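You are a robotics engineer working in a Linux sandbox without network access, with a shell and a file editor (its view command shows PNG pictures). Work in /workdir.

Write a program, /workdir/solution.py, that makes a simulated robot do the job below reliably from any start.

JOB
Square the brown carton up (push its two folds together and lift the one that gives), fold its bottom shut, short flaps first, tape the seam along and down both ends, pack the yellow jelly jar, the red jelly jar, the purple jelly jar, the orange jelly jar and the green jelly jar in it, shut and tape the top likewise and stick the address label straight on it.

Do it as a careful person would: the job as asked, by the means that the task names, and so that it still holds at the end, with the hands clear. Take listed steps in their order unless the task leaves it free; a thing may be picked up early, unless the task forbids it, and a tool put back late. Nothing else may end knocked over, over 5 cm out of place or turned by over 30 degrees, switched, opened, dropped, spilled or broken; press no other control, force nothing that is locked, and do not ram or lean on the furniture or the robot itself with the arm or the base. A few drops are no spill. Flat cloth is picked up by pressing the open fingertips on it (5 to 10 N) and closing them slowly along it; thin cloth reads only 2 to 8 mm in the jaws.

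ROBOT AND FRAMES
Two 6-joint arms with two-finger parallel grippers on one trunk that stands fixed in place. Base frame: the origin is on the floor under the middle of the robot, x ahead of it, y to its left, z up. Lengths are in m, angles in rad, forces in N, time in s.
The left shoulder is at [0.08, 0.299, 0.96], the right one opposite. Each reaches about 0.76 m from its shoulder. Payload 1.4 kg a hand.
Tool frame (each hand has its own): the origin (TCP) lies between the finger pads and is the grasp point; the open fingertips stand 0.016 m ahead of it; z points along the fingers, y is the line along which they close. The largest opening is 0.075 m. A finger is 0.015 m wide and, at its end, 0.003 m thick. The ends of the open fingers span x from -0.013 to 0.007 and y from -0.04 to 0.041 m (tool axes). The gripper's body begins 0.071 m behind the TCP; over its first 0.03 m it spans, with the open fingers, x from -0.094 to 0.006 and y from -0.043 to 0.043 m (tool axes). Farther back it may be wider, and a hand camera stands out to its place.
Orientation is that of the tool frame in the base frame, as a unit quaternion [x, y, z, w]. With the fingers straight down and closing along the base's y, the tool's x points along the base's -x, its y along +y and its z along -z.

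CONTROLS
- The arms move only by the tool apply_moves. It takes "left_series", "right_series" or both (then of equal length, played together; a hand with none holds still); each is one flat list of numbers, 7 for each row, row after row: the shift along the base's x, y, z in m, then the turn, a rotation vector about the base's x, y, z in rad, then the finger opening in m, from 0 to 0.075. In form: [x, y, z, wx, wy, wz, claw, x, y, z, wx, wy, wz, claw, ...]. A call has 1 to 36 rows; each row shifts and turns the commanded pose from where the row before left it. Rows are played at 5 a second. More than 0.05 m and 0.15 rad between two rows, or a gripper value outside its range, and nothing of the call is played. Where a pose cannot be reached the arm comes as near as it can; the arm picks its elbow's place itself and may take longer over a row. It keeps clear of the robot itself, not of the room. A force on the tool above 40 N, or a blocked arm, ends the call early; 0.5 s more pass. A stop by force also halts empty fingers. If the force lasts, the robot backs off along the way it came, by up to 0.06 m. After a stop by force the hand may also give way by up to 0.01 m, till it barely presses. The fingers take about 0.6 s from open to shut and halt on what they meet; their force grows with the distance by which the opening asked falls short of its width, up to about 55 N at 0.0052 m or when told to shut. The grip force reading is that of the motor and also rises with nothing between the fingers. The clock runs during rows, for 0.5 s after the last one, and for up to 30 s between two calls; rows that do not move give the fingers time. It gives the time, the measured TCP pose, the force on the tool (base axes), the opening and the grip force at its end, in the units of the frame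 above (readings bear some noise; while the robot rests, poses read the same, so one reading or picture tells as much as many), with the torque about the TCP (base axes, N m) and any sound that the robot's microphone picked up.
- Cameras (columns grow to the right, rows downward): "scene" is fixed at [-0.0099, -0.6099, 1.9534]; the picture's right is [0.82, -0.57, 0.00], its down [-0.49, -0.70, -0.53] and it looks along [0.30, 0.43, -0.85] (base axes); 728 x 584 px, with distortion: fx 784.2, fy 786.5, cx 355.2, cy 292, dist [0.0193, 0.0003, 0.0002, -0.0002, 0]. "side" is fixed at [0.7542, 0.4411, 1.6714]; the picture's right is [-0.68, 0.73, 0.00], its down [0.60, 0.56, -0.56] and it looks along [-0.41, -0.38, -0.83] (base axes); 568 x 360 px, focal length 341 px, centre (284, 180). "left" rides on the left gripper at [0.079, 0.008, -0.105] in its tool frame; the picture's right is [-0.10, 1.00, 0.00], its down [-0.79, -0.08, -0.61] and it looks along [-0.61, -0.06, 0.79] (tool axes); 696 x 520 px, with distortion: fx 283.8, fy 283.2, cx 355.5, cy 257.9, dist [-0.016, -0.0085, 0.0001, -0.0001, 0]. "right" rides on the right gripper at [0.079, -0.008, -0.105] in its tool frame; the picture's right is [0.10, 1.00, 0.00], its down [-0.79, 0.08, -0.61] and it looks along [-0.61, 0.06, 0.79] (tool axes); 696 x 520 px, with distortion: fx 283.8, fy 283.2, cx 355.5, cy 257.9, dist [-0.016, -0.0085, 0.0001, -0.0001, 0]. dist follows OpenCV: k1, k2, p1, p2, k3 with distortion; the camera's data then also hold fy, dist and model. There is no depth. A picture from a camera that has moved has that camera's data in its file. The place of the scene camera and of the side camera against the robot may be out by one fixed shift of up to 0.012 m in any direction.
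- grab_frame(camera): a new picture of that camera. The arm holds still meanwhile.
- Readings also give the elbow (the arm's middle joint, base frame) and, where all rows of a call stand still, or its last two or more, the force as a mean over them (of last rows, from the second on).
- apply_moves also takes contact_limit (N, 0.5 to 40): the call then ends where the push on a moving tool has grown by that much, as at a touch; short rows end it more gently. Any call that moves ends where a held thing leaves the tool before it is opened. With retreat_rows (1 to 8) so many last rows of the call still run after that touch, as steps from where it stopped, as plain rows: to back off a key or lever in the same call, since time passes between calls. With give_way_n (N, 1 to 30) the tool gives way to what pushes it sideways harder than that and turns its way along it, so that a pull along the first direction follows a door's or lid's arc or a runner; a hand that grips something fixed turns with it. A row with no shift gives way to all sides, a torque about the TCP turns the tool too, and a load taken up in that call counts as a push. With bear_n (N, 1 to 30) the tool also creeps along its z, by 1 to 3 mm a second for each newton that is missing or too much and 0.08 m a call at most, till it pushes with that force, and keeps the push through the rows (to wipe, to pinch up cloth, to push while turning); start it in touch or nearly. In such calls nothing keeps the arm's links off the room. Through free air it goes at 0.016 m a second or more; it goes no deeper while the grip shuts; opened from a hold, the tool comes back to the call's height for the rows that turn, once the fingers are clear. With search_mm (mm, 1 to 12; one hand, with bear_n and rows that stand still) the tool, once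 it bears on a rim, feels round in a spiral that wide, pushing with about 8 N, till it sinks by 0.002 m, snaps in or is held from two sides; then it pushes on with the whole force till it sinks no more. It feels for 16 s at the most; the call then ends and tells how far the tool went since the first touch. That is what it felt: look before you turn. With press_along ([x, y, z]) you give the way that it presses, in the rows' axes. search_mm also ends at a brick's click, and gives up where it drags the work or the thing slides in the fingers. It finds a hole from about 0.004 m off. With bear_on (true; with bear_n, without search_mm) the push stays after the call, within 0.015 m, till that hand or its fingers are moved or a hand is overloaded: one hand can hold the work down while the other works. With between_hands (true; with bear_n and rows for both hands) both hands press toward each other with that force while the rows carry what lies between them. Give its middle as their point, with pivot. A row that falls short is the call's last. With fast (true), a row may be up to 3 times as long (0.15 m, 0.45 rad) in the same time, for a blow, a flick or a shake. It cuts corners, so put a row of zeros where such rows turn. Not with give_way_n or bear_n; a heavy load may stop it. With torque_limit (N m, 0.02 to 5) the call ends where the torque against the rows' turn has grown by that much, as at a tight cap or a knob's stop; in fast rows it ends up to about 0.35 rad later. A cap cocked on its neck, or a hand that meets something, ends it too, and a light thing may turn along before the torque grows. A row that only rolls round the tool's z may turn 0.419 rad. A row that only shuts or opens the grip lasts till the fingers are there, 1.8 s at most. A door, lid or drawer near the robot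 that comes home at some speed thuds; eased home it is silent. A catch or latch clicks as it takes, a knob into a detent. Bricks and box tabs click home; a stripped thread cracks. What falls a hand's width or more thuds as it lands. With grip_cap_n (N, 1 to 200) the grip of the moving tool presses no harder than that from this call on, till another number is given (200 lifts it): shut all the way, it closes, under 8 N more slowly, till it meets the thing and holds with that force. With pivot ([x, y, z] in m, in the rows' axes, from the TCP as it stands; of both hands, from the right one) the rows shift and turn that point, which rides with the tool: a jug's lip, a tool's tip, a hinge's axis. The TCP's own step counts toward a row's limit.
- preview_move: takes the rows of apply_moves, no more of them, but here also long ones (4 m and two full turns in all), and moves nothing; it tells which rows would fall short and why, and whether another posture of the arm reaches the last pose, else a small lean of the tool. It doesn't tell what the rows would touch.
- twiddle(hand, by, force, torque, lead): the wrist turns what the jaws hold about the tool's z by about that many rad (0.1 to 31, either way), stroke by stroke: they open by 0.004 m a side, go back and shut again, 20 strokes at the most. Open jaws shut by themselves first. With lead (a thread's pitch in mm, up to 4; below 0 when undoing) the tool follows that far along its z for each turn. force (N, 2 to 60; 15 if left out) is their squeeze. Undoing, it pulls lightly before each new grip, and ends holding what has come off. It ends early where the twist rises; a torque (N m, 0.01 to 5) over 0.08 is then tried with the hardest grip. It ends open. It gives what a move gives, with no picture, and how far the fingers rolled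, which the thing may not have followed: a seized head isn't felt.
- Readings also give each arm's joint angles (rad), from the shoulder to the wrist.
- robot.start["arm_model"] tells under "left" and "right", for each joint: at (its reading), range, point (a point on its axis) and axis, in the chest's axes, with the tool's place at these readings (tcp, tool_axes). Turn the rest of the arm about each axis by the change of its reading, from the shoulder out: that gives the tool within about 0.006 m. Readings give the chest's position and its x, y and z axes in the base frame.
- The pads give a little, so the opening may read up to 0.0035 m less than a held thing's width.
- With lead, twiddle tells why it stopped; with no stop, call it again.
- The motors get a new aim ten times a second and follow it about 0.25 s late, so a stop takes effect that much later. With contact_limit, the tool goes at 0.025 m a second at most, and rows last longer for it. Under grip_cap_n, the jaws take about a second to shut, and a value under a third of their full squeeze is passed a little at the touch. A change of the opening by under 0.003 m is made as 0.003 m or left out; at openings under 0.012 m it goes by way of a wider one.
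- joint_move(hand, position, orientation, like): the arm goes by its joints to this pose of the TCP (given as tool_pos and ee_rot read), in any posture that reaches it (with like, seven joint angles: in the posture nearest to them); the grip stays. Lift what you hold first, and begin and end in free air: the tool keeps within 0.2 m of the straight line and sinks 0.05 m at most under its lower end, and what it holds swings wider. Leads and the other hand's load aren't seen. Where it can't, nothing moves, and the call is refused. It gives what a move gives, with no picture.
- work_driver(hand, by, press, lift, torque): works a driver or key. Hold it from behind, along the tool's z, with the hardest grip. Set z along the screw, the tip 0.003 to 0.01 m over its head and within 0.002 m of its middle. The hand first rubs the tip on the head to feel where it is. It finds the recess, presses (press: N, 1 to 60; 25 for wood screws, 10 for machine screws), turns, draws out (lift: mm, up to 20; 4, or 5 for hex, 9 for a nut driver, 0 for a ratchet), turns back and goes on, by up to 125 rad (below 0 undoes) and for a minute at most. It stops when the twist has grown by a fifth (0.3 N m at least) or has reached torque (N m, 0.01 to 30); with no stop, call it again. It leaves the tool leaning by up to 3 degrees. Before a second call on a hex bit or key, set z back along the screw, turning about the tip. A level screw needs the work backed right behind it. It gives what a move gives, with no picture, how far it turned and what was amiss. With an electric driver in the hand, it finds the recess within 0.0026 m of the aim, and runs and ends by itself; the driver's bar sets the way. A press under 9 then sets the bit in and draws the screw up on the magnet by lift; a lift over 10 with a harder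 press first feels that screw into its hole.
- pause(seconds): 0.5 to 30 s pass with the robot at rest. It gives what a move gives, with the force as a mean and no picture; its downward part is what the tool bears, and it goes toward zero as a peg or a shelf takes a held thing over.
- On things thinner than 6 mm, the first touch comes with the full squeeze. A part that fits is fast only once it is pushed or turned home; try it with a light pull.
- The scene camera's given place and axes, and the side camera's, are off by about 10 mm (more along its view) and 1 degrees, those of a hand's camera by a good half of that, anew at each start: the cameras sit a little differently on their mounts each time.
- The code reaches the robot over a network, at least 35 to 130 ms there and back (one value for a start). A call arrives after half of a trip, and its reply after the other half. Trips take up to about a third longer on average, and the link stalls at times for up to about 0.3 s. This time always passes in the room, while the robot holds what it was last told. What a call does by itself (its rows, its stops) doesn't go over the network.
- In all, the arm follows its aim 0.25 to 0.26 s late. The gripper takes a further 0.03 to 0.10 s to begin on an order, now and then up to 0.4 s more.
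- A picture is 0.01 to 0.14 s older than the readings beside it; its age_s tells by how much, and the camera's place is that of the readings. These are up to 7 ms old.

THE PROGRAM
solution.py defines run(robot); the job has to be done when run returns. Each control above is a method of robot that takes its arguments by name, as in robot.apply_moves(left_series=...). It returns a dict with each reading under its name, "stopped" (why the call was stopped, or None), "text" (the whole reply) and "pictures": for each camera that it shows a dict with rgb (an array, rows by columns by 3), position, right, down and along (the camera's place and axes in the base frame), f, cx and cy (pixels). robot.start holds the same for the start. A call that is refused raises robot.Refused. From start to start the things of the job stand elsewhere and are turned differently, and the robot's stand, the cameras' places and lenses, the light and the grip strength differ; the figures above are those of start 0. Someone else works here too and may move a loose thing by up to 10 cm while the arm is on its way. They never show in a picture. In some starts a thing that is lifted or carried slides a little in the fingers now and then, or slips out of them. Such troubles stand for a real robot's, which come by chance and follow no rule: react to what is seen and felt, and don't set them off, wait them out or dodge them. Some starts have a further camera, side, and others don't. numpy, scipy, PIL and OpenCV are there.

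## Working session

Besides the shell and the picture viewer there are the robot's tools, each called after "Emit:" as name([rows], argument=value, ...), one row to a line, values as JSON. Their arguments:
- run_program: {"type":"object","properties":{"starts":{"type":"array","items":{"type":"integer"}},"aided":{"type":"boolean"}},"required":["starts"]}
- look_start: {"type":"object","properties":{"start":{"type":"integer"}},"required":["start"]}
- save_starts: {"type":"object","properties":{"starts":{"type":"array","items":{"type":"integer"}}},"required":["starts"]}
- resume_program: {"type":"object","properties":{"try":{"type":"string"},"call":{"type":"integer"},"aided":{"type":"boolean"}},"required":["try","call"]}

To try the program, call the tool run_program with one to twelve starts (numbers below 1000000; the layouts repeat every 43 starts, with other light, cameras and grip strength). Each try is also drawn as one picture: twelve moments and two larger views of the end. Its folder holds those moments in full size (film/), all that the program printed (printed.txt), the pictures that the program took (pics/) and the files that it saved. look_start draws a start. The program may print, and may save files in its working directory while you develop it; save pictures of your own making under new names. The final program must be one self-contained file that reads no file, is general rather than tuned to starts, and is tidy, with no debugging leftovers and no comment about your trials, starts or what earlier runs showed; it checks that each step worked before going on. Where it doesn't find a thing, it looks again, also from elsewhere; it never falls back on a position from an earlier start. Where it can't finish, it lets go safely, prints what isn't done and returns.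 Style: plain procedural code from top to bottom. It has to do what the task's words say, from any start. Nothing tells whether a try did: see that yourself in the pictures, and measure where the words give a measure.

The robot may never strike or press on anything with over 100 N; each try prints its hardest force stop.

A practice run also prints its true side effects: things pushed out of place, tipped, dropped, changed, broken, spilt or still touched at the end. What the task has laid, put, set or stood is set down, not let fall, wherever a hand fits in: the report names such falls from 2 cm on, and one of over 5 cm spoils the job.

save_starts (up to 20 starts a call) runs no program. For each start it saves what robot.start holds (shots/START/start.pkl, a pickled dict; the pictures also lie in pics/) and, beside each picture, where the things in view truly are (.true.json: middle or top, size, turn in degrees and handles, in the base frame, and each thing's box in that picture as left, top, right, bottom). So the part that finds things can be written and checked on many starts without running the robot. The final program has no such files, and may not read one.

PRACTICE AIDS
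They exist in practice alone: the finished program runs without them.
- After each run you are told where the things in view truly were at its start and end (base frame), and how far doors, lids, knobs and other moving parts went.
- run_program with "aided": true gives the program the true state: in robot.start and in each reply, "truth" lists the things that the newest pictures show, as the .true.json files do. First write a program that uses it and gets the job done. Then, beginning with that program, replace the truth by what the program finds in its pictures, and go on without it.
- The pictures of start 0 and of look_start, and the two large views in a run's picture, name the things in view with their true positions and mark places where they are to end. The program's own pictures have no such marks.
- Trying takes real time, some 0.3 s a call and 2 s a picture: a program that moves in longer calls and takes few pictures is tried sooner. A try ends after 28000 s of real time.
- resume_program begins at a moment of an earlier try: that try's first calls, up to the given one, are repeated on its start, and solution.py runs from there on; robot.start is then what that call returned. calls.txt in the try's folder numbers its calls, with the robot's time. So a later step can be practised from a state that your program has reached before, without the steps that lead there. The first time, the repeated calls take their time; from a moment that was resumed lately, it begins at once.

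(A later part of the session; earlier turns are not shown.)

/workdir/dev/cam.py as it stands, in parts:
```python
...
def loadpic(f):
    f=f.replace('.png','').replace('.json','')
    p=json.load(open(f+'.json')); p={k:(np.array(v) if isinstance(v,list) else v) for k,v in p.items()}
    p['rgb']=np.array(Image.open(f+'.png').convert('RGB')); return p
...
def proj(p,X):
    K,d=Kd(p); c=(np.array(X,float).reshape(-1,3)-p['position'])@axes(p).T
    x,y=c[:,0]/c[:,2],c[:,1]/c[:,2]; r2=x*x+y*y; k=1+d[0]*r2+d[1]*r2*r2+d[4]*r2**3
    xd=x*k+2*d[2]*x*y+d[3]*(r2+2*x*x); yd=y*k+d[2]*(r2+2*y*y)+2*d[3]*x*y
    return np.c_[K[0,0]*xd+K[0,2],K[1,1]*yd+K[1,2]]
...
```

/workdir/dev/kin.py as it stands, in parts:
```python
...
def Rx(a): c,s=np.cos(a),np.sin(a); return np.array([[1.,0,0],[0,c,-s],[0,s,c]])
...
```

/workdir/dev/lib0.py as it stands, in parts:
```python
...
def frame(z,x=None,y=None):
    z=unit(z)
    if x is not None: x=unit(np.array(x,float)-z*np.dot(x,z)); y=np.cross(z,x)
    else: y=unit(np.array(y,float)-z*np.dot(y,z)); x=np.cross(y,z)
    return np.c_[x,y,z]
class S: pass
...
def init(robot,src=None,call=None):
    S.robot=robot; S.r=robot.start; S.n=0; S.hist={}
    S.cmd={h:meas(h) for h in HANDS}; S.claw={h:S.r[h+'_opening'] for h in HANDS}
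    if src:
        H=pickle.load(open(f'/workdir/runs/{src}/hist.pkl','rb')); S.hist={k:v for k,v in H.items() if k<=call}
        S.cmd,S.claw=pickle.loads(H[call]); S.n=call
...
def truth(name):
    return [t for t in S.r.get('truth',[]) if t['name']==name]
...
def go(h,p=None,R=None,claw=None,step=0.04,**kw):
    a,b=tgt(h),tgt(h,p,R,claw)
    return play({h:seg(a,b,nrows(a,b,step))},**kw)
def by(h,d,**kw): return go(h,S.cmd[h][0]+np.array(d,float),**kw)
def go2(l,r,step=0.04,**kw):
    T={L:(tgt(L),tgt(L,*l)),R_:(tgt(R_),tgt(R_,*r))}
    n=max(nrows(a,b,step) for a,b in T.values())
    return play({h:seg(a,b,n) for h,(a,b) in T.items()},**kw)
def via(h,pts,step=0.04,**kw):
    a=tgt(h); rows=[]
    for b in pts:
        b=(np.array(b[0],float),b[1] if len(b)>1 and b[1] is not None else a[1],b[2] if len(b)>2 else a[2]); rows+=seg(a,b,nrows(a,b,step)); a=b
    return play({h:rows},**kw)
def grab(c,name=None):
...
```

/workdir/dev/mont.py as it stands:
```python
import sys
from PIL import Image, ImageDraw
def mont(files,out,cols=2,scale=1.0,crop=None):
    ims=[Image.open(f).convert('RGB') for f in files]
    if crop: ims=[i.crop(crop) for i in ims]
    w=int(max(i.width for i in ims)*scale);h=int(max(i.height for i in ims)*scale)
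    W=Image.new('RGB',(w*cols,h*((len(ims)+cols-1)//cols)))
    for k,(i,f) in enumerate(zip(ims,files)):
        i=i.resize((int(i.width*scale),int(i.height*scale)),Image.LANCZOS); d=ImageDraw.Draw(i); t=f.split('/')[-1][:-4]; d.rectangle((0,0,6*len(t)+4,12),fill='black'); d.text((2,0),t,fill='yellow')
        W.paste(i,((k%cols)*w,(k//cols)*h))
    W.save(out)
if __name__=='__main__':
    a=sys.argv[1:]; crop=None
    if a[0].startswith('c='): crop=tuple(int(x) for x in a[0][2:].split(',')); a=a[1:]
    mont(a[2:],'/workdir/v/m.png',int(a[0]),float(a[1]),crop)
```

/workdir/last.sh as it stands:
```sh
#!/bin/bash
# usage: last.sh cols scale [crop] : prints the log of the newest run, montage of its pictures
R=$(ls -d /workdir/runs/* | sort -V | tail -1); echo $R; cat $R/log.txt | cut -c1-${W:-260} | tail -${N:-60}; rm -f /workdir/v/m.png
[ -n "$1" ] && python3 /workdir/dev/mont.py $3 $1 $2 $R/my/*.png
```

View /workdir/v/m.png

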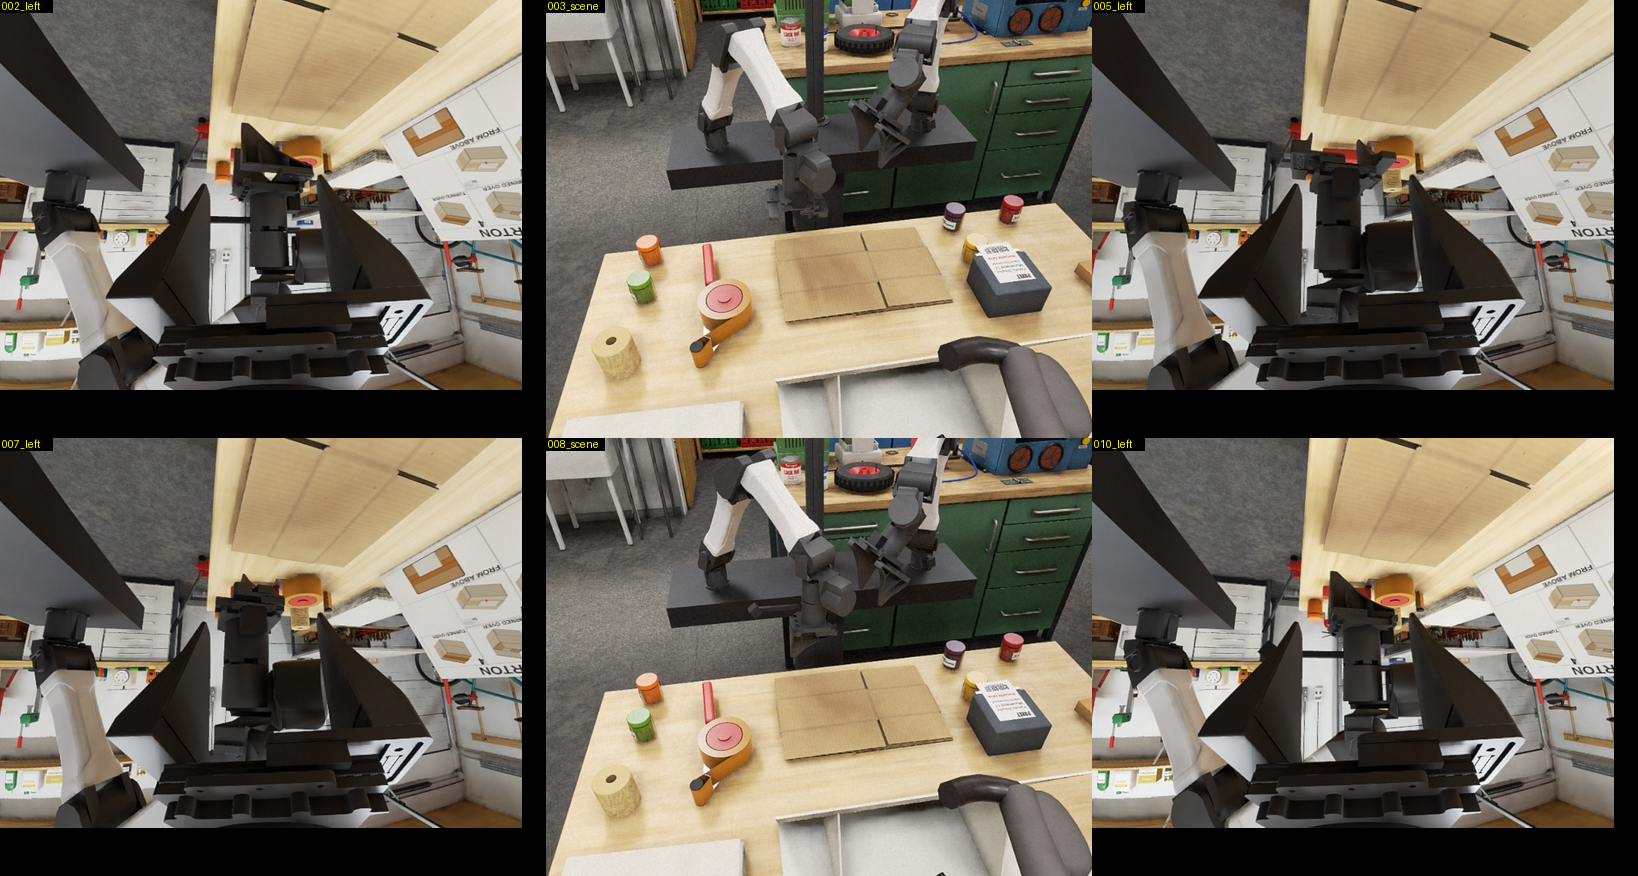

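```bash
cd /workdir; cat > dev/t4.py <<'E'
import sys; sys.path.insert(0,'/workdir/dev')
from cam import *
ims=[]
for f,y in (('010',-0.12),('005',-0.08),('007',-0.10)):
    p=loadpic(f'/workdir/runs/007_start41/my/{f}_left'); res=0.0006
    Z,X=np.meshgrid(np.arange(0.30,-0.04,-res),np.arange(-0.14,0.16,res),indexing='ij')
    uv=proj(p,np.c_[0.379+X.ravel(),np.full(X.size,y),0.839+Z.ravel()]).astype(np.float32).reshape(*X.shape,2)
    t=cv2.remap(p['rgb'],uv[...,0],uv[...,1],cv2.INTER_CUBIC); t=(255*(t/255.)**0.55).astype(np.uint8)
    for z in np.arange(-0.02,0.3,0.02):
        r=int((0.3-z)/res); t[r,::5]=(0,255,255); cv2.putText(t,'%d'%round(z*1000),(0,r),0,0.35,(255,0,0))
    for x in np.arange(-0.12,0.16,0.02):
        c=int((x+0.14)/res); t[::5,c]=(0,255,255); cv2.putText(t,'%d'%round(x*1000),(c-8,10),0,0.3,(255,0,0))
    ims.append(t)
Image.fromarray(np.hstack(ims)).save('/workdir/v/m.png')
E
python3 dev/t4.py
```

```text
(no output)
```

View /workdir/v/m.png

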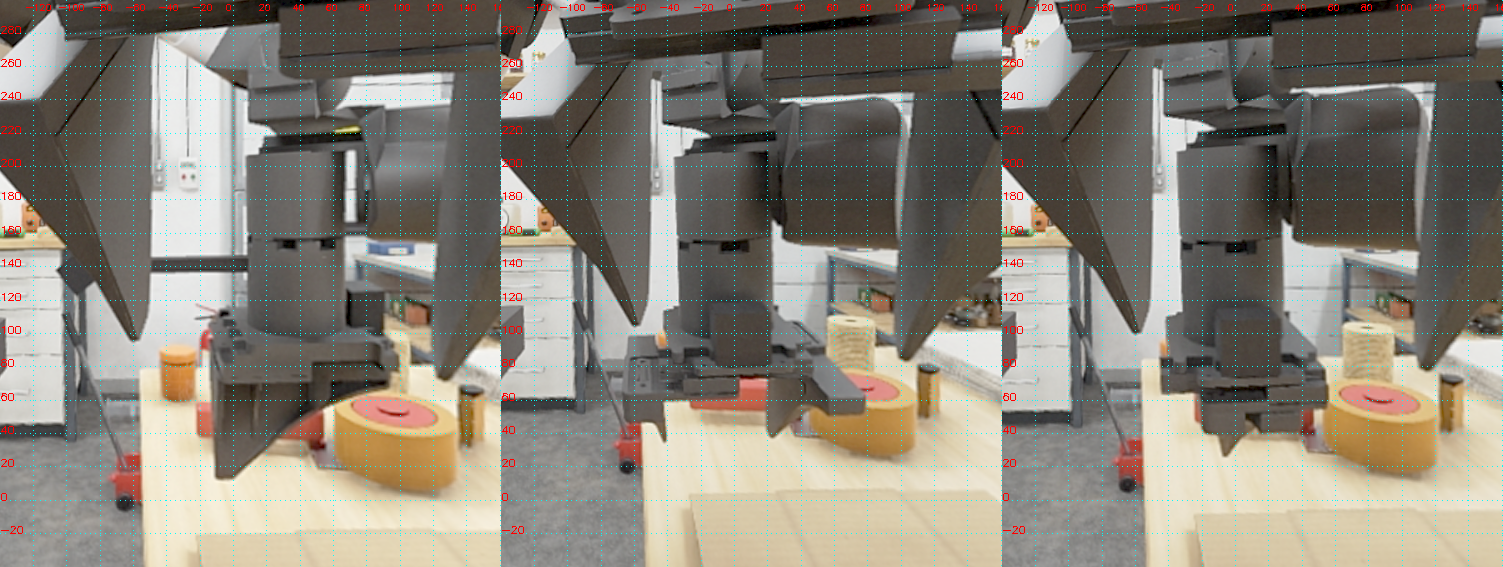

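```bash
cd /workdir; cat > solution.py <<'E'
import sys; sys.path.insert(0,'/workdir/dev')
from lib0 import *
def run(robot):
    init(robot)
    RL=frame([0.25,-0.5,-0.83],x=[-1,0,0]); RR=frame([0.25,0.65,-0.72],x=[-1,0,0])
    tip=lambda p,R: np.array(p)-0.016*R[:,2]
    go2((tip([0.495,0.212,0.90],RL),RL,0),(tip([0.495,-0.195,0.90],RR),RR,0))
    go2((tip([0.495,0.212,0.77],RL),),(tip([0.495,-0.195,0.77],RR),))
    by(L,[0,0,-0.05],contact_limit=4,step=0.005)
    by(R_,[0,0,-0.05],contact_limit=4,step=0.005)
    by(L,[0,-0.012,0],step=0.005)
    grab('scene')
    by(R_,[0,0.015,0],step=0.005)
    by(R_,[0,0.012,0.003],step=0.005)
    grab('scene')
    c=np.array([0.495,-0.025,0.742])
    for a0 in range(0,110,15):
        via(R_,[(tip(c+0.146*np.array([0,-np.cos(rad(a)),np.sin(rad(a))])+[0,0,-0.004],RR),) for a in range(a0+3,a0+16,3)],tag=f'a{a0+15}')
        if a0 in(15,45,75): grab('scene')
        if a0==75: break
    by(R_,[0,-0.08,0.0],hold=5); grab('scene')
    go(R_,hold=20)
E
```

```text
(no output)
```

Emit:
run_program(starts=[41], aided=true)

```text
start 41: the program ran to its end; ended at 30 s after 21 calls; force stops 0; side effects: none; picture: runs/008_start41/film.png
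truly, at the start (base frame, m): brown carton middle [0.495, 0.085, 0.742], turned -90.0 degrees; jelly jar middle [0.505, 0.286, 0.772], turned -53.0 degrees; brown carton inside top [0.45, 0.085, 0.818], turned -90.0 degrees; jelly jar middle [0.38, 0.442, 0.772], turned 129.0 degrees; jelly jar middle [0.384, 0.286, 0.772], turned 28.0 degrees; jelly jar middle [0.38, -0.467, 0.772], turned 0.0 degrees; jelly jar middle [0.496, -0.469, 0.772], turned 12.0 degrees; address label middle [0.59, 0.305, 0.815], turned -90.0 degrees; red tape gun middle [0.539, -0.303, 0.769], turned 5.0 degrees; gift tag box middle [0.62, 0.535, 0.755], turned -82.0 degrees
truly, at the end (base frame, m): brown carton middle [0.495, 0.085, 0.742], turned -90.0 degrees; jelly jar middle [0.505, 0.286, 0.772], turned -53.0 degrees; brown carton inside top [0.451, 0.085, 0.818], turned -90.0 degrees; jelly jar middle [0.38, 0.442, 0.772], turned 129.0 degrees; jelly jar middle [0.384, 0.286, 0.772], turned 28.0 degrees; jelly jar middle [0.38, -0.467, 0.772], turned 0.0 degrees; jelly jar middle [0.496, -0.469, 0.772], turned 12.0 degrees; address label middle [0.59, 0.305, 0.815], turned -90.0 degrees; brown carton left wall middle [0.496, 0.12, 0.748], turned to 2.0 degrees (shut 90.0, open 0.0); brown carton left bottom flap middle [0.411, 0.121, 0.748], turned to 0.0 degrees (shut 90.0, open 0.0); brown carton left top flap middle [0.581, 0.12, 0.748], turned to 0.0 degrees (shut 90.0, open 0.0); brown carton back wall middle [0.495, -0.065, 0.751], turned to 178.0 degrees (shut 90.0, open 0.0); brown carton front bottom flap middle [0.407, 0.085, 0.742], turned to 0.0 degrees (shut 90.0, open 0.0); brown carton front top flap middle [0.584, 0.085, 0.742], turned to 0.0 degrees (shut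 90.0, open 0.0); label feeder middle [0.616, 0.305, 0.777], turned -90.0 degrees; brown carton right bottom flap middle [0.41, -0.1, 0.744], turned to -0.0 degrees (shut 90.0, open 0.0)
truly, parts that move: brown carton right wall turns from 90 (shut) to 0 (open) degrees: 2 at the start, 2 to 2 on the way, 2 at the end; brown carton left wall turns from 90 (shut) to 0 (open) degrees: 2 at the start, 2 to 2 on the way, 2 at the end; brown carton right bottom flap turns from 90 (shut) to 0 (open) degrees: -0 at the start, -0 to -0 on the way, -0 at the end; brown carton left bottom flap turns from 90 (shut) to 0 (open) degrees: 0 at the start, 0 to 0 on the way, 0 at the end; brown carton back wall turns from 90 (shut) to 0 (open) degrees: 178 at the start, 178 to 178 on the way, 178 at the end; brown carton right top flap turns from 90 (shut) to 0 (open) degrees: -0 at the start, -0 to -0 on the way, -0 at the end; brown carton left top flap turns from 90 (shut) to 0 (open) degrees: 0 at the start, 0 to 0 on the way, 0 at the end; brown carton back bottom flap turns from 90 (shut) to 0 (open) degrees: 0 at the start, 0 to 0 on the way, 0 at the end
```

```bash
cd /workdir; ./last.sh 3 0.9 c=150,100,650,480
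```

```text
/workdir/runs/008_start41
#1 [3]  L[0.488 0.222 0.914] e[-3  2  1] r1 F[-5  0 -1] o0 g46 R[ 0.489 -0.207  0.911] e[-2 -1  0] r0 F[-4  0  0] o0 g42  C[0.495, 0.085, 0.742] y-90 t0 bw:178 lb:0 lw:2 rb:-0 rt:-0 rw:2
#2 [4]  L[0.492 0.222 0.788] e[1 2 5] r1 F[3 0 0] o0 g46 R[ 0.491 -0.207  0.783] e[ 0 -1  2] r1 F[0 0 1] o0 g41  C[0.495, 0.085, 0.742] y-90 t0 bw:178 lb:0 lt:0 lw:2 rb:-0 rt:-0 rw:2
#3 [5]  L[0.492 0.22  0.779] e[0 0 0] r0 F[ 1 -1  0] o0 g45  STOP stopped in row 4 (left hand): the force on the tool changed by as much as was asked; the c C[0.495, 0.085, 0.742] y-90 t0 bw:178 lb:0 lt:0 lw:2 rb:-0 rt:-0 rw:2
#4 [7]  R[ 0.491 -0.208  0.777] e[0 0 0] r0 F[ 1 -1 -1] o0 g42  STOP stopped in row 4 (right hand): the force on the tool changed by as much as was asked; the  C[0.495, 0.085, 0.742] y-90 t0 bw:178 lb:0 lt:0 lw:2 rb:-0 rt:-0 rw:2
#5 [8]  L[0.492 0.209 0.779] e[0 0 1] r0 F[1 1 0] o0 g45  C[0.495, 0.085, 0.742] y-90 t0 bw:178 lb:0 lt:0 lw:2 rb:-0 rt:-0 rw:2
#7 [10]  R[ 0.491 -0.192  0.778] e[-1  1  1] r0 F[-1 -1  0] o0 g42  C[0.495, 0.085, 0.742] y-90 t0 bw:178 lb:0 lt:0 lw:2 rb:-0 rt:-0 rw:2
#8 [11]  R[ 0.49 -0.18  0.78] e[-1  0  0] r1 F[ 4 -1 -2] o0 g41  C[0.495, 0.085, 0.742] y-90 t0 bw:178 lb:0 lt:0 lw:2 rb:-0 rt:-0 rw:2
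#10 [13] a15 R[ 0.491 -0.176  0.788] e[0 1 1] r0 F[ 1 -1  0] o0 g42  C[0.495, 0.085, 0.742] y-90 t0 bb:0 bw:178 lb:0 lt:0 lw:2 rb:-0 rt:-0 rw:2
#11 [15] a30 R[ 0.489 -0.162  0.821] e[-2  0 -1] r1 F[1 0 0] o0 g42  C[0.495, 0.085, 0.742] y-90 t0 bb:0 bw:178 lb:0 lt:0 lw:2 rb:-0 rt:-0 rw:2
#13 [17] a45 R[ 0.489 -0.138  0.851] e[-2  1 -2] r0 F[ 0  0 -2] o0 g42  C[0.495, 0.085, 0.742] y-90 t0 bb:0 bw:178 lb:0 lt:0 lw:2 rb:-0 rt:-0 rw:2
#14 [18] a60 R[ 0.49  -0.108  0.874] e[-1  0 -2] r1 F[-1  0 -2] o0 g42  C[0.495, 0.085, 0.742] y-90 t0 bb:0 bw:178 lb:0 lt:0 lw:2 rb:-0 rt:-0 rw:2
#16 [20] a75 R[ 0.49  -0.073  0.89 ] e[-1  0 -1] r0 F[-3 -1 -1] o0 g42  C[0.495, 0.085, 0.742] y-90 t0 bb:0 bw:178 fb:0 ft:0 lb:0 lt:0 lw:2 rw:2
#17 [22] a90 R[ 0.489 -0.036  0.899] e[-2 -1  3] r0 F[-2 -1  0] o0 g42  C[0.495, 0.085, 0.742] y-90 t0 bw:178 fb:0 ft:0 lb:0 lt:0 lw:2 rw:2
#19 [24]  R[ 0.493 -0.115  0.895] e[2 0 0] r0 F[0 0 1] o0 g41  C[0.495, 0.085, 0.742] y-90 t0 bw:178 fb:0 ft:0 lb:0 lt:0 lw:2 rw:2
#21 [30]  R[ 0.493 -0.115  0.895] e[2 0 0] r0 F[1 0 0] o0 g42  C[0.495, 0.085, 0.742] y-90 t0 bw:178 fb:0 ft:0 lb:0 lt:0 lw:2 rw:2
```

View /workdir/v/m.png

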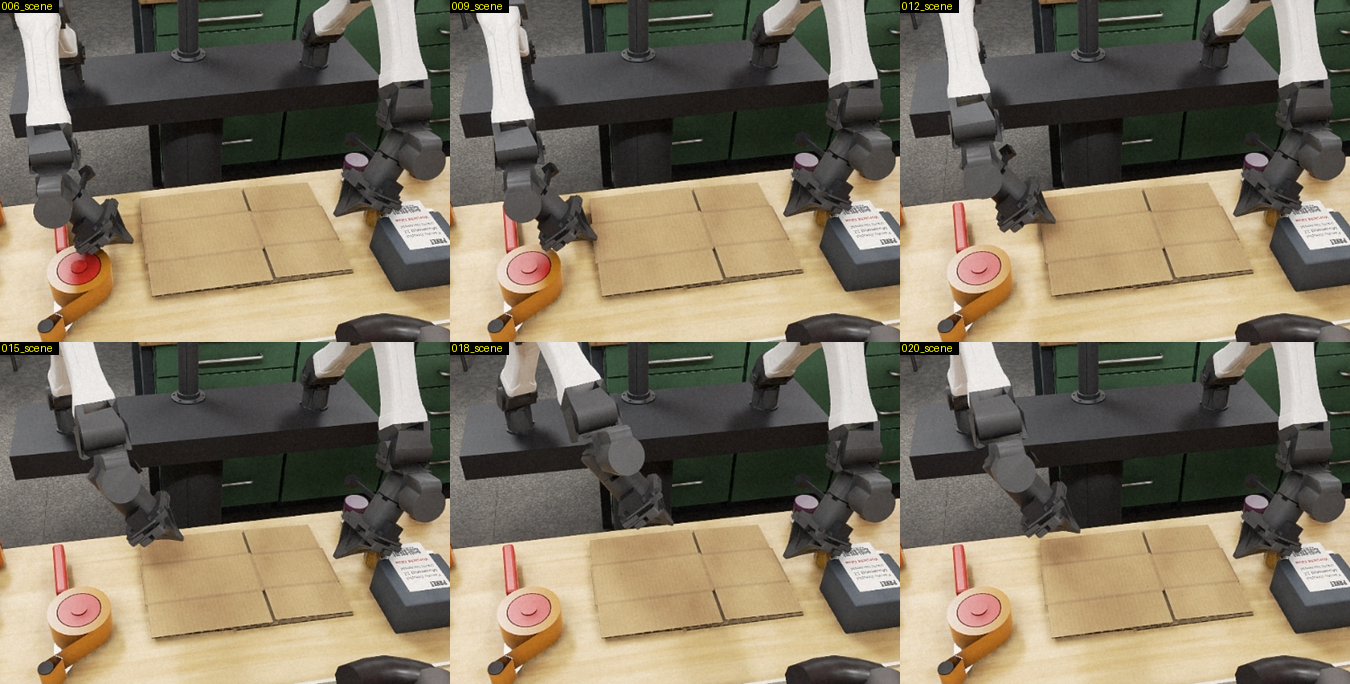

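```bash
cd /workdir; cat > solution.py <<'E'
import sys; sys.path.insert(0,'/workdir/dev')
from lib0 import *
def run(robot):
    init(robot)
    RL=frame([0.0,-0.45,-0.89],x=[-1,0,0]); RR=frame([0.0,0.55,-0.83],x=[-1,0,0])
    tip=lambda p,R: np.array(p)-0.016*R[:,2]
    X=0.43
    go2((tip([X,0.212,0.90],RL),RL,0),(tip([X,-0.195,0.90],RR),RR,0))
    go2((tip([X,0.212,0.77],RL),),(tip([X,-0.195,0.77],RR),))
    by(L,[0,0,-0.05],contact_limit=4,step=0.005)
    by(R_,[0,0,-0.05],contact_limit=4,step=0.005)
    by(L,[0,-0.012,0],step=0.005)
    by(R_,[0,0.015,0],step=0.005)
    by(R_,[0,0.012,0.003],step=0.005)
    grab('scene')
    c=np.array([X,-0.025,0.742])
    for a0 in range(0,110,15):
        via(R_,[(tip(c+0.143*np.array([0,-np.cos(rad(a)),np.sin(rad(a))])+[0,0,-0.004],RR),) for a in range(a0+3,a0+16,3)],tag=f'a{a0+15}')
        if a0 in(15,45,75): grab('scene')
        if a0==75: break
    by(R_,[0,-0.08,0.0],hold=5); grab('scene')
    go(R_,hold=20)
E
```

```text
(no output)
```

Emit:
run_program(starts=[17], aided=true)

```text
start 17: the program ran to its end; ended at 31 s after 20 calls; force stops 0; side effects: none; picture: runs/009_start17/film.png
truly, at the start (base frame, m): brown carton middle [0.445, 0.085, 0.742], turned -90.0 degrees; jelly jar middle [0.331, 0.439, 0.772], turned 65.0 degrees; brown carton inside top [0.4, 0.085, 0.818], turned -90.0 degrees; jelly jar middle [0.409, 0.342, 0.772], turned -115.0 degrees; jelly jar middle [0.426, 0.441, 0.772], turned -154.0 degrees; jelly jar middle [0.51, -0.43, 0.772], turned -110.0 degrees; jelly jar middle [0.369, -0.496, 0.772], turned 27.0 degrees; address label middle [0.54, 0.305, 0.815], turned -90.0 degrees; red tape gun middle [0.489, -0.303, 0.769], turned 5.0 degrees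; parcel twine middle [0.61, -0.49, 0.778], turned -90.0 degrees; brown carton right bottom flap middle [0.36, -0.1, 0.744], turned to -0.0 degrees (shut 90.0, open 0.0); gift tag box middle [0.57, 0.535, 0.755], turned -82.0 degrees; brown carton right wall middle [0.445, -0.1, 0.744], turned to 2.0 degrees (shut 90.0, open 0.0); brown carton back bottom flap middle [0.356, -0.065, 0.751], turned to 0.0 degrees (shut 90.0, open 0.0); brown carton back wall middle [0.445, -0.065, 0.751], turned to 178.0 degrees (shut 90.0, open 0.0); label feeder middle [0.566, 0.305, 0.777], turned -90.0 degrees
truly, at the end (base frame, m): brown carton middle [0.446, 0.092, 0.742], turned -91.0 degrees; jelly jar middle [0.331, 0.439, 0.772], turned 65.0 degrees; brown carton inside top [0.401, 0.093, 0.818], turned -91.0 degrees; jelly jar middle [0.409, 0.342, 0.772], turned -115.0 degrees; jelly jar middle [0.426, 0.441, 0.772], turned -154.0 degrees; jelly jar middle [0.51, -0.43, 0.772], turned -110.0 degrees; jelly jar middle [0.369, -0.496, 0.772], turned 27.0 degrees; address label middle [0.54, 0.305, 0.815], turned -90.0 degrees; brown carton left wall middle [0.446, 0.127, 0.748], turned to 2.0 degrees (shut 90.0, open 0.0); brown carton left bottom flap middle [0.361, 0.128, 0.748], turned to 0.0 degrees (shut 90.0, open 0.0); brown carton left top flap middle [0.531, 0.126, 0.748], turned to 0.0 degrees (shut 90.0, open 0.0); brown carton front bottom flap middle [0.357, 0.093, 0.742], turned to 0.0 degrees (shut 90.0, open 0.0); brown carton right wall middle [0.444, -0.093, 0.744], turned to 2.0 degrees (shut 90.0, open 0.0); brown carton back wall middle [0.444, -0.058, 0.751], turned to 178.0 degrees (shut 90.0, open 0.0); brown carton front top flap middle [0.535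, 0.091, 0.742], turned to 0.0 degrees (shut 90.0, open 0.0); brown carton right bottom flap middle [0.359, -0.092, 0.744], turned to -0.0 degrees (shut 90.0, open 0.0)
truly, parts that move: brown carton right bottom flap turns from 90 (shut) to 0 (open) degrees: -0 at the start, -0 to -0 on the way, -0 at the end; brown carton right wall turns from 90 (shut) to 0 (open) degrees: 2 at the start, 2 to 2 on the way, 2 at the end; brown carton back bottom flap turns from 90 (shut) to 0 (open) degrees: 0 at the start, 0 to 0 on the way, 0 at the end; brown carton back wall turns from 90 (shut) to 0 (open) degrees: 178 at the start, 178 to 178 on the way, 178 at the end; brown carton left wall turns from 90 (shut) to 0 (open) degrees: 2 at the start, 2 to 2 on the way, 2 at the end; brown carton left bottom flap turns from 90 (shut) to 0 (open) degrees: 0 at the start, 0 to 0 on the way, 0 at the end; brown carton left top flap turns from 90 (shut) to 0 (open) degrees: 0 at the start, 0 to 0 on the way, 0 at the end; brown carton right top flap turns from 90 (shut) to 0 (open) degrees: -0 at the start, -0 to -0 on the way, -0 at the end
```

```bash
cd /workdir; ./last.sh 3 0.7
```

```text
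/workdir/runs/009_start17
#1 [2]  L[0.429 0.221 0.916] e[-1  2  2] r0 F[-6  0 -1] o0 g41 R[ 0.428 -0.205  0.914] e[-2 -2  0] r0 F[-6  0 -1] o0 g41  C[0.445, 0.085, 0.742] y-90 t0 bw:178 lb:0 lt:0 lw:2 rb:-0 rw:2
#2 [4]  L[0.432 0.221 0.788] e[2 2 4] r0 F[-1  1  1] o0 g41 R[ 0.431 -0.205  0.786] e[ 2 -1  2] r0 F[-3  0  1] o0 g41  C[0.445, 0.085, 0.742] y-90 t0 bw:178 lb:0 lt:0 lw:2 rb:-0 rt:-0 rw:2
#3 [5]  L[0.431 0.221 0.782] e[0 0 0] r0 F[-1  0  0] o0 g41  STOP stopped in row 4 (left hand): the force on the tool changed by as much as was asked; the c C[0.445, 0.085, 0.742] y-90 t0 bw:178 lb:0 lt:0 lw:2 rb:-0 rt:-0 rw:2
#4 [8]  R[ 0.433 -0.205  0.758] e[0 0 0] r0 F[2 0 0] o0 g41  STOP stopped in row 9 (right hand): the force on the tool changed by as much as was asked; the  C[0.445, 0.085, 0.742] y-90 t0 bw:178 lb:0 lt:0 lw:2 rb:-0 rt:-0 rw:2
#5 [9]  L[0.431 0.21  0.782] e[0 1 0] r0 F[2 1 1] o0 g40  C[0.445, 0.085, 0.742] y-90 t0 bw:178 lb:0 lt:0 lw:2 rb:-0 rt:-0 rw:2
#6 [10]  R[ 0.431 -0.191  0.757] e[-2 -1 -1] r0 F[1 0 0] o0 g41  C[0.445, 0.085, 0.742] y-90 t0 bw:178 lb:0 lt:0 lw:2 rb:-0 rt:-0 rw:2
#7 [12]  R[ 0.43  -0.179  0.758] e[-2 -2 -3] r0 F[ 3  0 -1] o0 g40  C[0.445, 0.09, 0.742] y-90 t0 bb:0 bw:178 lb:0 lt:0 lw:2 rb:-0 rt:-0 rw:2
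#9 [14] a15 R[ 0.428 -0.172  0.785] e[-2  0 -3] r0 F[ 0  0 -1] o0 g41  C[0.446, 0.092, 0.742] y-91 t0 bb:0 bw:178 lb:0 lt:0 lw:2 rb:-0 rt:-0 rw:2
#10 [16] a30 R[ 0.427 -0.16   0.819] e[-3 -2 -4] r0 F[ 1  0 -2] o0 g41  C[0.446, 0.092, 0.742] y-91 t0 bb:0 bw:178 fb:0 lb:0 lt:0 lw:2 rb:-0 rw:2
#12 [18] a45 R[ 0.427 -0.136  0.85 ] e[-3 -1 -3] r0 F[ 1 -1 -1] o0 g41  C[0.446, 0.092, 0.742] y-91 t0 bb:0 bw:178 fb:0 lb:0 lt:0 lw:2 rb:-0 rw:2
#13 [19] a60 R[ 0.428 -0.106  0.872] e[-2 -1 -3] r0 F[ 0  0 -1] o0 g41  C[0.446, 0.092, 0.742] y-91 t0 bb:0 bw:178 fb:0 lb:0 lt:0 lw:2 rb:-0 rw:2
#15 [21] a75 R[ 0.428 -0.072  0.889] e[-2 -1  0] r0 F[-4 -1 -2] o0 g41  C[0.446, 0.092, 0.742] y-91 t0 bb:0 bw:178 fb:0 ft:0 lb:0 lt:0 lw:2 rw:2
#16 [23] a90 R[ 0.427 -0.035  0.895] e[-3 -1  1] r0 F[-3 -2 -1] o0 g41  C[0.446, 0.092, 0.742] y-91 t0 bb:0 bw:178 fb:0 ft:0 lb:0 lt:0 lw:2
#18 [26]  R[ 0.43  -0.114  0.892] e[ 0  0 -2] r1 F[ 1  0 -1] o0 g41  C[0.446, 0.092, 0.742] y-91 t0 bw:178 fb:0 ft:0 lb:0 lt:0 lw:2 rb:-0 rw:2
#20 [31]  R[ 0.43  -0.114  0.892] e[ 0  0 -2] r1 F[1 0 1] o0 g41  C[0.446, 0.092, 0.742] y-91 t0 bw:178 fb:0 ft:0 lb:0 lt:0 lw:2 rb:-0 rw:2
```

View /workdir/v/m.png

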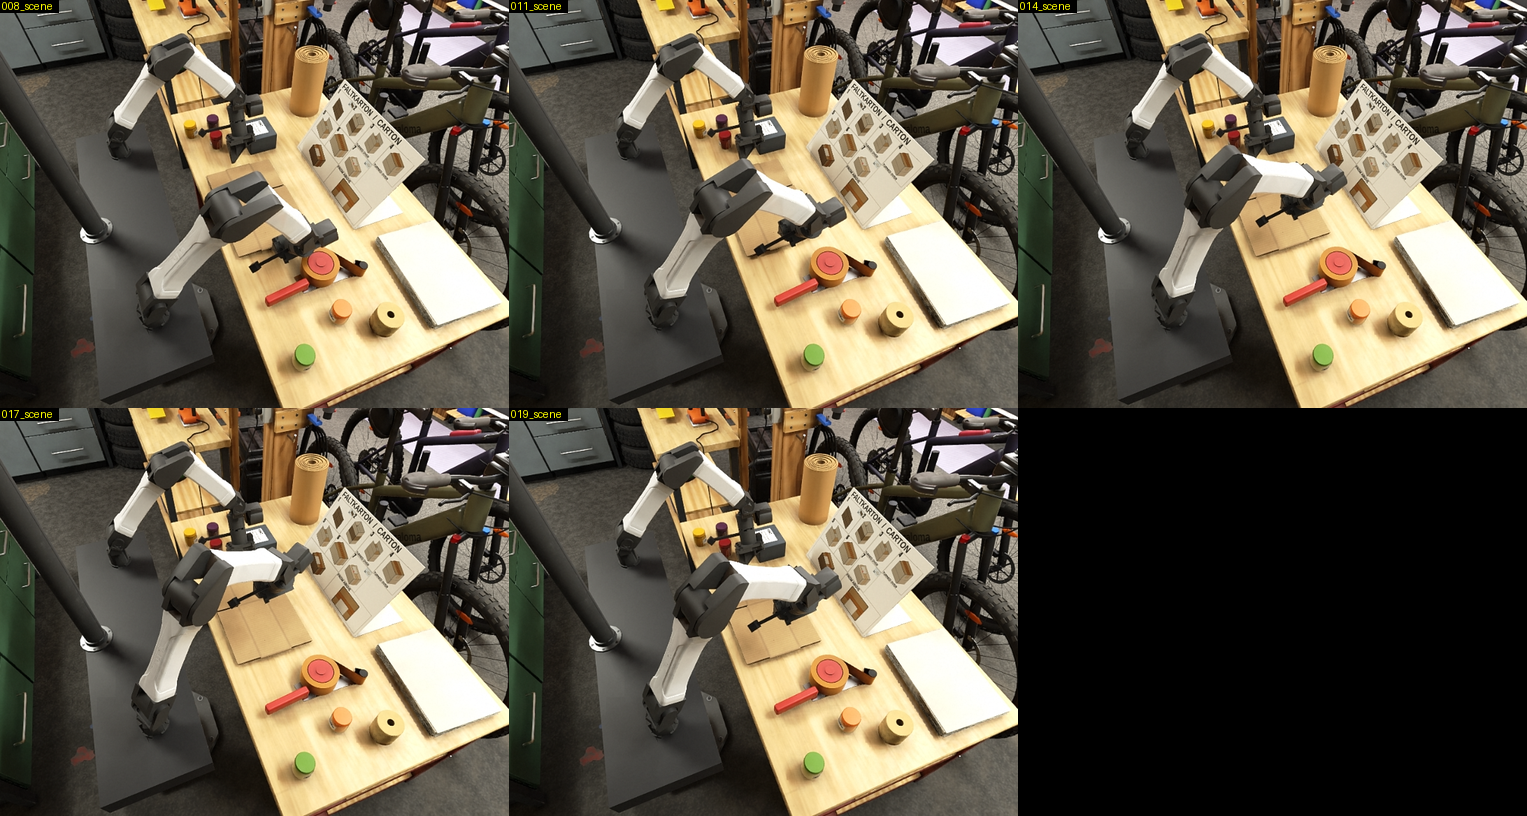

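```bash
cd /workdir; cat > solution.py <<'E'
import sys; sys.path.insert(0,'/workdir/dev')
from lib0 import *
def run(robot):
    init(robot)
    RL=frame([0.0,-0.1,-0.99],x=[-1,0,0]); RR=frame([0.0,0.55,-0.83],x=[-1,0,0])
    tip=lambda p,R: np.array(p)-0.016*R[:,2]
    X=0.42
    go2((tip([X,0.208,0.90],RL),RL,0),(tip([X,-0.195,0.90],RR),RR,0))
    go2((tip([X,0.208,0.77],RL),),(tip([X,-0.195,0.77],RR),))
    go2((tip([X,0.208,0.737],RL),),(tip([X,-0.195,0.740],RR),),step=0.008)
    by(R_,[0,0.022,0],step=0.005)
    by(R_,[0,0.014,0.002],step=0.005)
    c=np.array([X,-0.020,0.742])
    for a0 in range(0,110,15):
        via(R_,[(tip(c+0.140*np.array([0,-np.cos(rad(a)),np.sin(rad(a))])+[0,0,-0.004],RR),) for a in range(a0+3,a0+16,3)],tag=f'a{a0+15}')
        if a0 in(45,75): grab('side')
        if a0==75: break
    by(R_,[0,-0.08,0.0],hold=5); grab('side')
    go(R_,hold=20)
E
```

```text
(no output)
```

Emit:
run_program(starts=[17], aided=true)

```text
start 17: the program ran to its end; ended at 26 s after 16 calls; force stops 0; side effects: pc carton right is still touched; pc carton left is still touched; picture: runs/010_start17/film.png
truly, at the start (base frame, m): brown carton middle [0.445, 0.085, 0.742], turned -90.0 degrees; jelly jar middle [0.331, 0.439, 0.772], turned 65.0 degrees; brown carton inside top [0.4, 0.085, 0.818], turned -90.0 degrees; jelly jar middle [0.409, 0.342, 0.772], turned -115.0 degrees; jelly jar middle [0.426, 0.441, 0.772], turned -154.0 degrees; jelly jar middle [0.51, -0.43, 0.772], turned -110.0 degrees; jelly jar middle [0.369, -0.496, 0.772], turned 27.0 degrees; address label middle [0.54, 0.305, 0.815], turned -90.0 degrees; red tape gun middle [0.489, -0.303, 0.769], turned 5.0 degrees; parcel twine middle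 [0.61, -0.49, 0.778], turned -90.0 degrees; brown carton right bottom flap middle [0.36, -0.1, 0.744], turned to -0.0 degrees (shut 90.0, open 0.0); gift tag box middle [0.57, 0.535, 0.755], turned -82.0 degrees; brown carton right wall middle [0.445, -0.1, 0.744], turned to 2.0 degrees (shut 90.0, open 0.0); brown carton back bottom flap middle [0.356, -0.065, 0.751], turned to 0.0 degrees (shut 90.0, open 0.0); brown carton back wall middle [0.445, -0.065, 0.751], turned to 178.0 degrees (shut 90.0, open 0.0); label feeder middle [0.566, 0.305, 0.777], turned -90.0 degrees
truly, at the end (base frame, m): brown carton middle [0.442, 0.131, 0.781], turned -90.0 degrees; jelly jar middle [0.331, 0.439, 0.772], turned 65.0 degrees; brown carton inside top [0.397, 0.159, 0.853], turned -90.0 degrees; jelly jar middle [0.409, 0.342, 0.772], turned -115.0 degrees; jelly jar middle [0.426, 0.441, 0.772], turned -154.0 degrees; jelly jar middle [0.51, -0.43, 0.772], turned -110.0 degrees; jelly jar middle [0.369, -0.496, 0.772], turned 27.0 degrees; address label middle [0.54, 0.308, 0.815], turned -91.0 degrees; brown carton left wall middle [0.442, 0.166, 0.775], turned to 2.0 degrees (shut 90.0, open 0.0); brown carton right wall middle [0.441, -0.041, 0.851], turned to 2.0 degrees (shut 90.0, open 0.0); brown carton left bottom flap middle [0.357, 0.166, 0.775], turned to 0.0 degrees (shut 90.0, open 0.0); brown carton right bottom flap middle [0.356, -0.041, 0.851], turned to -0.0 degrees (shut 90.0, open 0.0); brown carton back wall middle [0.441, -0.006, 0.844], turned to 178.0 degrees (shut 90.0, open 0.0); brown carton front bottom flap middle [0.353, 0.131, 0.781], turned to -0.0 degrees (shut 90.0, open 0.0); brown carton left top flap middle [0.527, 0.166, 0.775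], turned to 0.2 degrees (shut 90.0, open 0.0); brown carton back bottom flap middle [0.352, -0.005, 0.844], turned to 0.0 degrees (shut 90.0, open 0.0)
truly, parts that move: brown carton right bottom flap turns from 90 (shut) to 0 (open) degrees: -0 at the start, -0 to -0 on the way, -0 at the end; brown carton right wall turns from 90 (shut) to 0 (open) degrees: 2 at the start, 2 to 2 on the way, 2 at the end; brown carton back bottom flap turns from 90 (shut) to 0 (open) degrees: 0 at the start, 0 to 0 on the way, 0 at the end; brown carton back wall turns from 90 (shut) to 0 (open) degrees: 178 at the start, 178 to 178 on the way, 178 at the end; brown carton left wall turns from 90 (shut) to 0 (open) degrees: 2 at the start, 2 to 2 on the way, 2 at the end; brown carton left bottom flap turns from 90 (shut) to 0 (open) degrees: 0 at the start, 0 to 0 on the way, 0 at the end; brown carton left top flap turns from 90 (shut) to 0 (open) degrees: 0 at the start, 0 to 0.2 on the way, 0.2 at the end; brown carton front bottom flap turns from 90 (shut) to 0 (open) degrees: 0 at the start, 0 to 0 on the way, -0 at the end
```

```bash
cd /workdir; ./last.sh 3 0.9
```

```text
/workdir/runs/010_start17
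#1 [2]  L[0.421 0.211 0.918] e[1 2 2] r0 F[-5  1 -1] o0 g41 R[ 0.418 -0.205  0.914] e[-2 -1  1] r1 F[-5  0  0] o0 g41  C[0.445, 0.085, 0.742] y-90 t0 bw:178 lb:0 lt:0 lw:2 rb:-0 rw:2
#2 [4]  L[0.421 0.21  0.79 ] e[1 0 4] r0 F[0 1 1] o0 g41 R[ 0.421 -0.204  0.785] e[ 1 -1  2] r0 F[-3  0  1] o0 g41  C[0.445, 0.085, 0.742] y-90 t0 bw:178 fb:0 lb:0 lt:0 lw:2 rb:-0 rw:2
#3 [6]  L[0.422 0.211 0.757] e[2 1 4] r0 F[-2  1  2] o0 g41 R[ 0.422 -0.204  0.756] e[ 2 -1  2] r0 F[0 0 0] o0 g40  C[0.445, 0.085, 0.742] y-90 t0 bw:178 fb:0 lb:0 lt:0 lw:2 rb:-0 rw:2
#4 [7]  R[ 0.42  -0.184  0.754] e[ 0 -2  0] r0 F[2 0 0] o0 g41  C[0.445, 0.086, 0.742] y-90 t0 bb:0 bw:178 lb:0 lt:0 lw:2 rb:-0 rt:-0 rw:2
#5 [8]  R[ 0.42  -0.172  0.753] e[ 0 -4 -2] r1 F[ 2 -1  0] o0 g41  C[0.446, 0.098, 0.742] y-91 t0 bb:0 bw:178 fb:0 lb:0 lt:0 lw:2 rb:-0 rw:2
#6 [10] a15 R[ 0.419 -0.17   0.781] e[-1 -6 -6] r1 F[ 0 -1 -1] o0 g41  C[0.446, 0.098, 0.75] y-91 t4 bb:0 bw:178 fb:0 lb:0 lt:0 lw:2 rb:-0 rw:2
#7 [12] a30 R[ 0.419 -0.162  0.813] e[ -1 -12  -8] r2 F[-1 -2 -1] o0 g41  C[0.446, 0.102, 0.76] y-91 t9 bb:0 bw:178 fb:-0 lb:0 lt:0 lw:2 rb:-0 rw:2
#8 [13] a45 R[ 0.421 -0.147  0.841] e[  1 -19 -10] r4 F[-3 -4 -2] o0 g41  C[0.447, 0.113, 0.768] y-90 t14 bb:0 bw:178 fb:-0 lb:0 lt:0 lw:2 rb:-0 rw:2
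#9 [15] a60 R[ 0.423 -0.13   0.862] e[  3 -31 -11] r6 F[ -2 -10   0] o0 g41  C[0.446, 0.126, 0.774] y-90 t17 bb:0 bw:178 fb:-0 lb:0 lt:0 lw:2 rb:-0 rw:2
#11 [17] a75 R[ 0.425 -0.121  0.873] e[  5 -56 -14] r11 F[ -1 -16   3] o0 g40  C[0.447, 0.132, 0.777] y-89 t19 bb:0 bw:178 fb:-0 lb:0 lt:0 lw:2 rb:-0 rw:2
#12 [19] a90 R[ 0.425 -0.11   0.878] e[  5 -81 -13] r16 F[ -2 -21   5] o0 g40  C[0.445, 0.141, 0.778] y-88 t20 bb:0 bw:178 fb:-0 lb:0 lt:0 lw:2 rb:-0 rw:2
#14 [21]  R[ 0.417 -0.121  0.885] e[ -3 -12  -6] r4 F[ 3 -3  1] o0 g41  C[0.441, 0.131, 0.781] y-90 t21 bb:0 bw:178 fb:-0 lb:0 lt:0 lw:2 rb:-0 rw:2
#16 [26]  R[ 0.417 -0.121  0.885] e[ -3 -12  -6] r4 F[ 1 -3  0] o0 g42  C[0.442, 0.131, 0.781] y-90 t21 bb:0 bw:178 fb:-0 lb:0 lt:0 lw:2 rb:-0 rw:2
```

View /workdir/v/m.png

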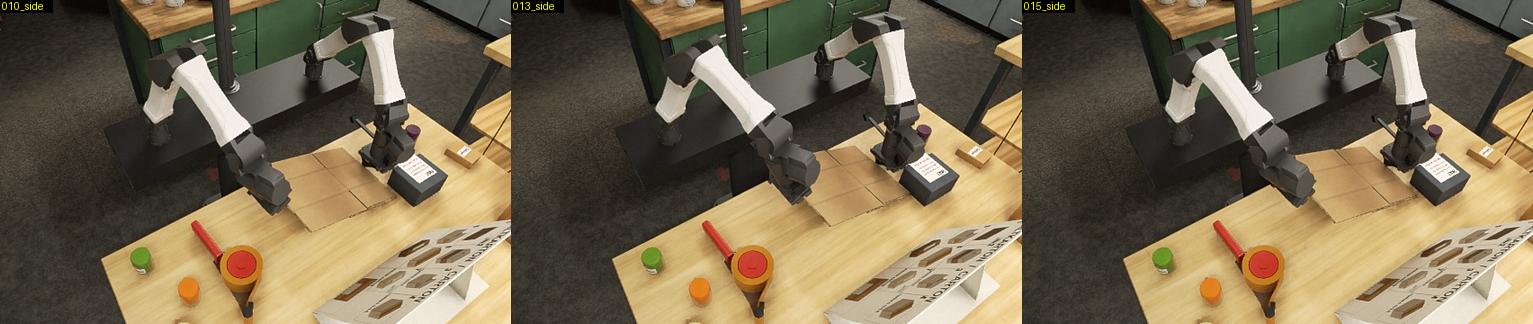

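```bash
cd /workdir; cat > solution.py <<'E'
import sys; sys.path.insert(0,'/workdir/dev')
from lib0 import *
def run(robot):
    init(robot,'010_start17',4)
    for k in range(9):
        pl,Rl=S.cmd[L]; pr,Rr=S.cmd[R_]
        go2((pl+[0,-0.014,0],Rx(-rad(2.5))@Rl),(pr+[0,0.014,0.002],Rx(rad(2.5))@Rr),step=0.005)
        t=truth('brown carton right wall') or truth('brown carton left wall')
        if t and t[0]['now']>6 or S.r['stopped']: break
    grab('side')
E
```

```text
(no output)
```

Emit:
resume_program(try="010_start17", call=4, aided=true)

```text
start 17: the program ran to its end; ended at 17 s after 9 calls; force stops 1, the hardest at 44 N; side effects: pc carton right is still touched; pc carton left is still touched; picture: runs/011_start17/film.png
truly, at the start (base frame, m): brown carton middle [0.445, 0.085, 0.742], turned -90.0 degrees; jelly jar middle [0.331, 0.439, 0.772], turned 65.0 degrees; brown carton inside top [0.4, 0.085, 0.818], turned -90.0 degrees; jelly jar middle [0.409, 0.342, 0.772], turned -115.0 degrees; jelly jar middle [0.426, 0.441, 0.772], turned -154.0 degrees; jelly jar middle [0.51, -0.43, 0.772], turned -110.0 degrees; jelly jar middle [0.369, -0.496, 0.772], turned 27.0 degrees; address label middle [0.54, 0.305, 0.815], turned -90.0 degrees; red tape gun middle [0.489, -0.303, 0.769], turned 5.0 degrees; parcel twine middle [0.61, -0.49, 0.778], turned -90.0 degrees; brown carton right bottom flap middle [0.36, -0.1, 0.744], turned to -0.0 degrees (shut 90.0, open 0.0); gift tag box middle [0.57, 0.535, 0.755], turned -82.0 degrees; brown carton right wall middle [0.445, -0.1, 0.744], turned to 2.0 degrees (shut 90.0, open 0.0); brown carton back bottom flap middle [0.356, -0.065, 0.751], turned to 0.0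 degrees (shut 90.0, open 0.0); brown carton back wall middle [0.445, -0.065, 0.751], turned to 178.0 degrees (shut 90.0, open 0.0); label feeder middle [0.566, 0.305, 0.777], turned -90.0 degrees
truly, at the end (base frame, m): brown carton middle [0.445, 0.1, 0.742], turned -89.0 degrees; jelly jar middle [0.331, 0.439, 0.772], turned 65.0 degrees; brown carton inside top [0.401, 0.1, 0.818], turned -89.0 degrees; jelly jar middle [0.409, 0.342, 0.772], turned -115.0 degrees; jelly jar middle [0.426, 0.441, 0.772], turned -154.0 degrees; jelly jar middle [0.51, -0.43, 0.772], turned -110.0 degrees; jelly jar middle [0.369, -0.496, 0.772], turned 27.0 degrees; address label middle [0.54, 0.305, 0.815], turned -90.0 degrees; brown carton left wall middle [0.445, 0.135, 0.748], turned to 2.0 degrees (shut 90.0, open 0.0); brown carton right wall middle [0.447, -0.085, 0.744], turned to 2.0 degrees (shut 90.0, open 0.0); brown carton left bottom flap middle [0.36, 0.135, 0.748], turned to 0.0 degrees (shut 90.0, open 0.0); brown carton right bottom flap middle [0.362, -0.086, 0.744], turned to -0.0 degrees (shut 90.0, open 0.0); brown carton back wall middle [0.447, -0.05, 0.751], turned to 178.0 degrees (shut 90.0, open 0.0); brown carton front bottom flap middle [0.356, 0.099, 0.742], turned to 0.0 degrees (shut 90.0, open 0.0); brown carton left top flap middle [0.53, 0.136, 0.748], turned to 0.0 degrees (shut 90.0, open 0.0); brown carton back bottom flap middle [0.358, -0.05, 0.751], turned to 0.0 degrees (shut 90.0, open 0.0)
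truly, parts that move: brown carton right bottom flap turns from 90 (shut) to 0 (open) degrees: -0 at the start, -0 to -0 on the way, -0 at the end; brown carton right wall turns from 90 (shut) to 0 (open) degrees: 2 at the start, 2 to 2 on the way, 2 at the end; brown carton back bottom flap turns from 90 (shut) to 0 (open) degrees: 0 at the start, 0 to 0 on the way, 0 at the end; brown carton back wall turns from 90 (shut) to 0 (open) degrees: 178 at the start, 178 to 178 on the way, 178 at the end; brown carton left wall turns from 90 (shut) to 0 (open) degrees: 2 at the start, 2 to 2 on the way, 2 at the end; brown carton left bottom flap turns from 90 (shut) to 0 (open) degrees: 0 at the start, 0 to 0 on the way, 0 at the end; brown carton left top flap turns from 90 (shut) to 0 (open) degrees: 0 at the start, 0 to 0 on the way, 0 at the end; brown carton front bottom flap turns from 90 (shut) to 0 (open) degrees: 0 at the start, 0 to 0 on the way, 0 at the end
```

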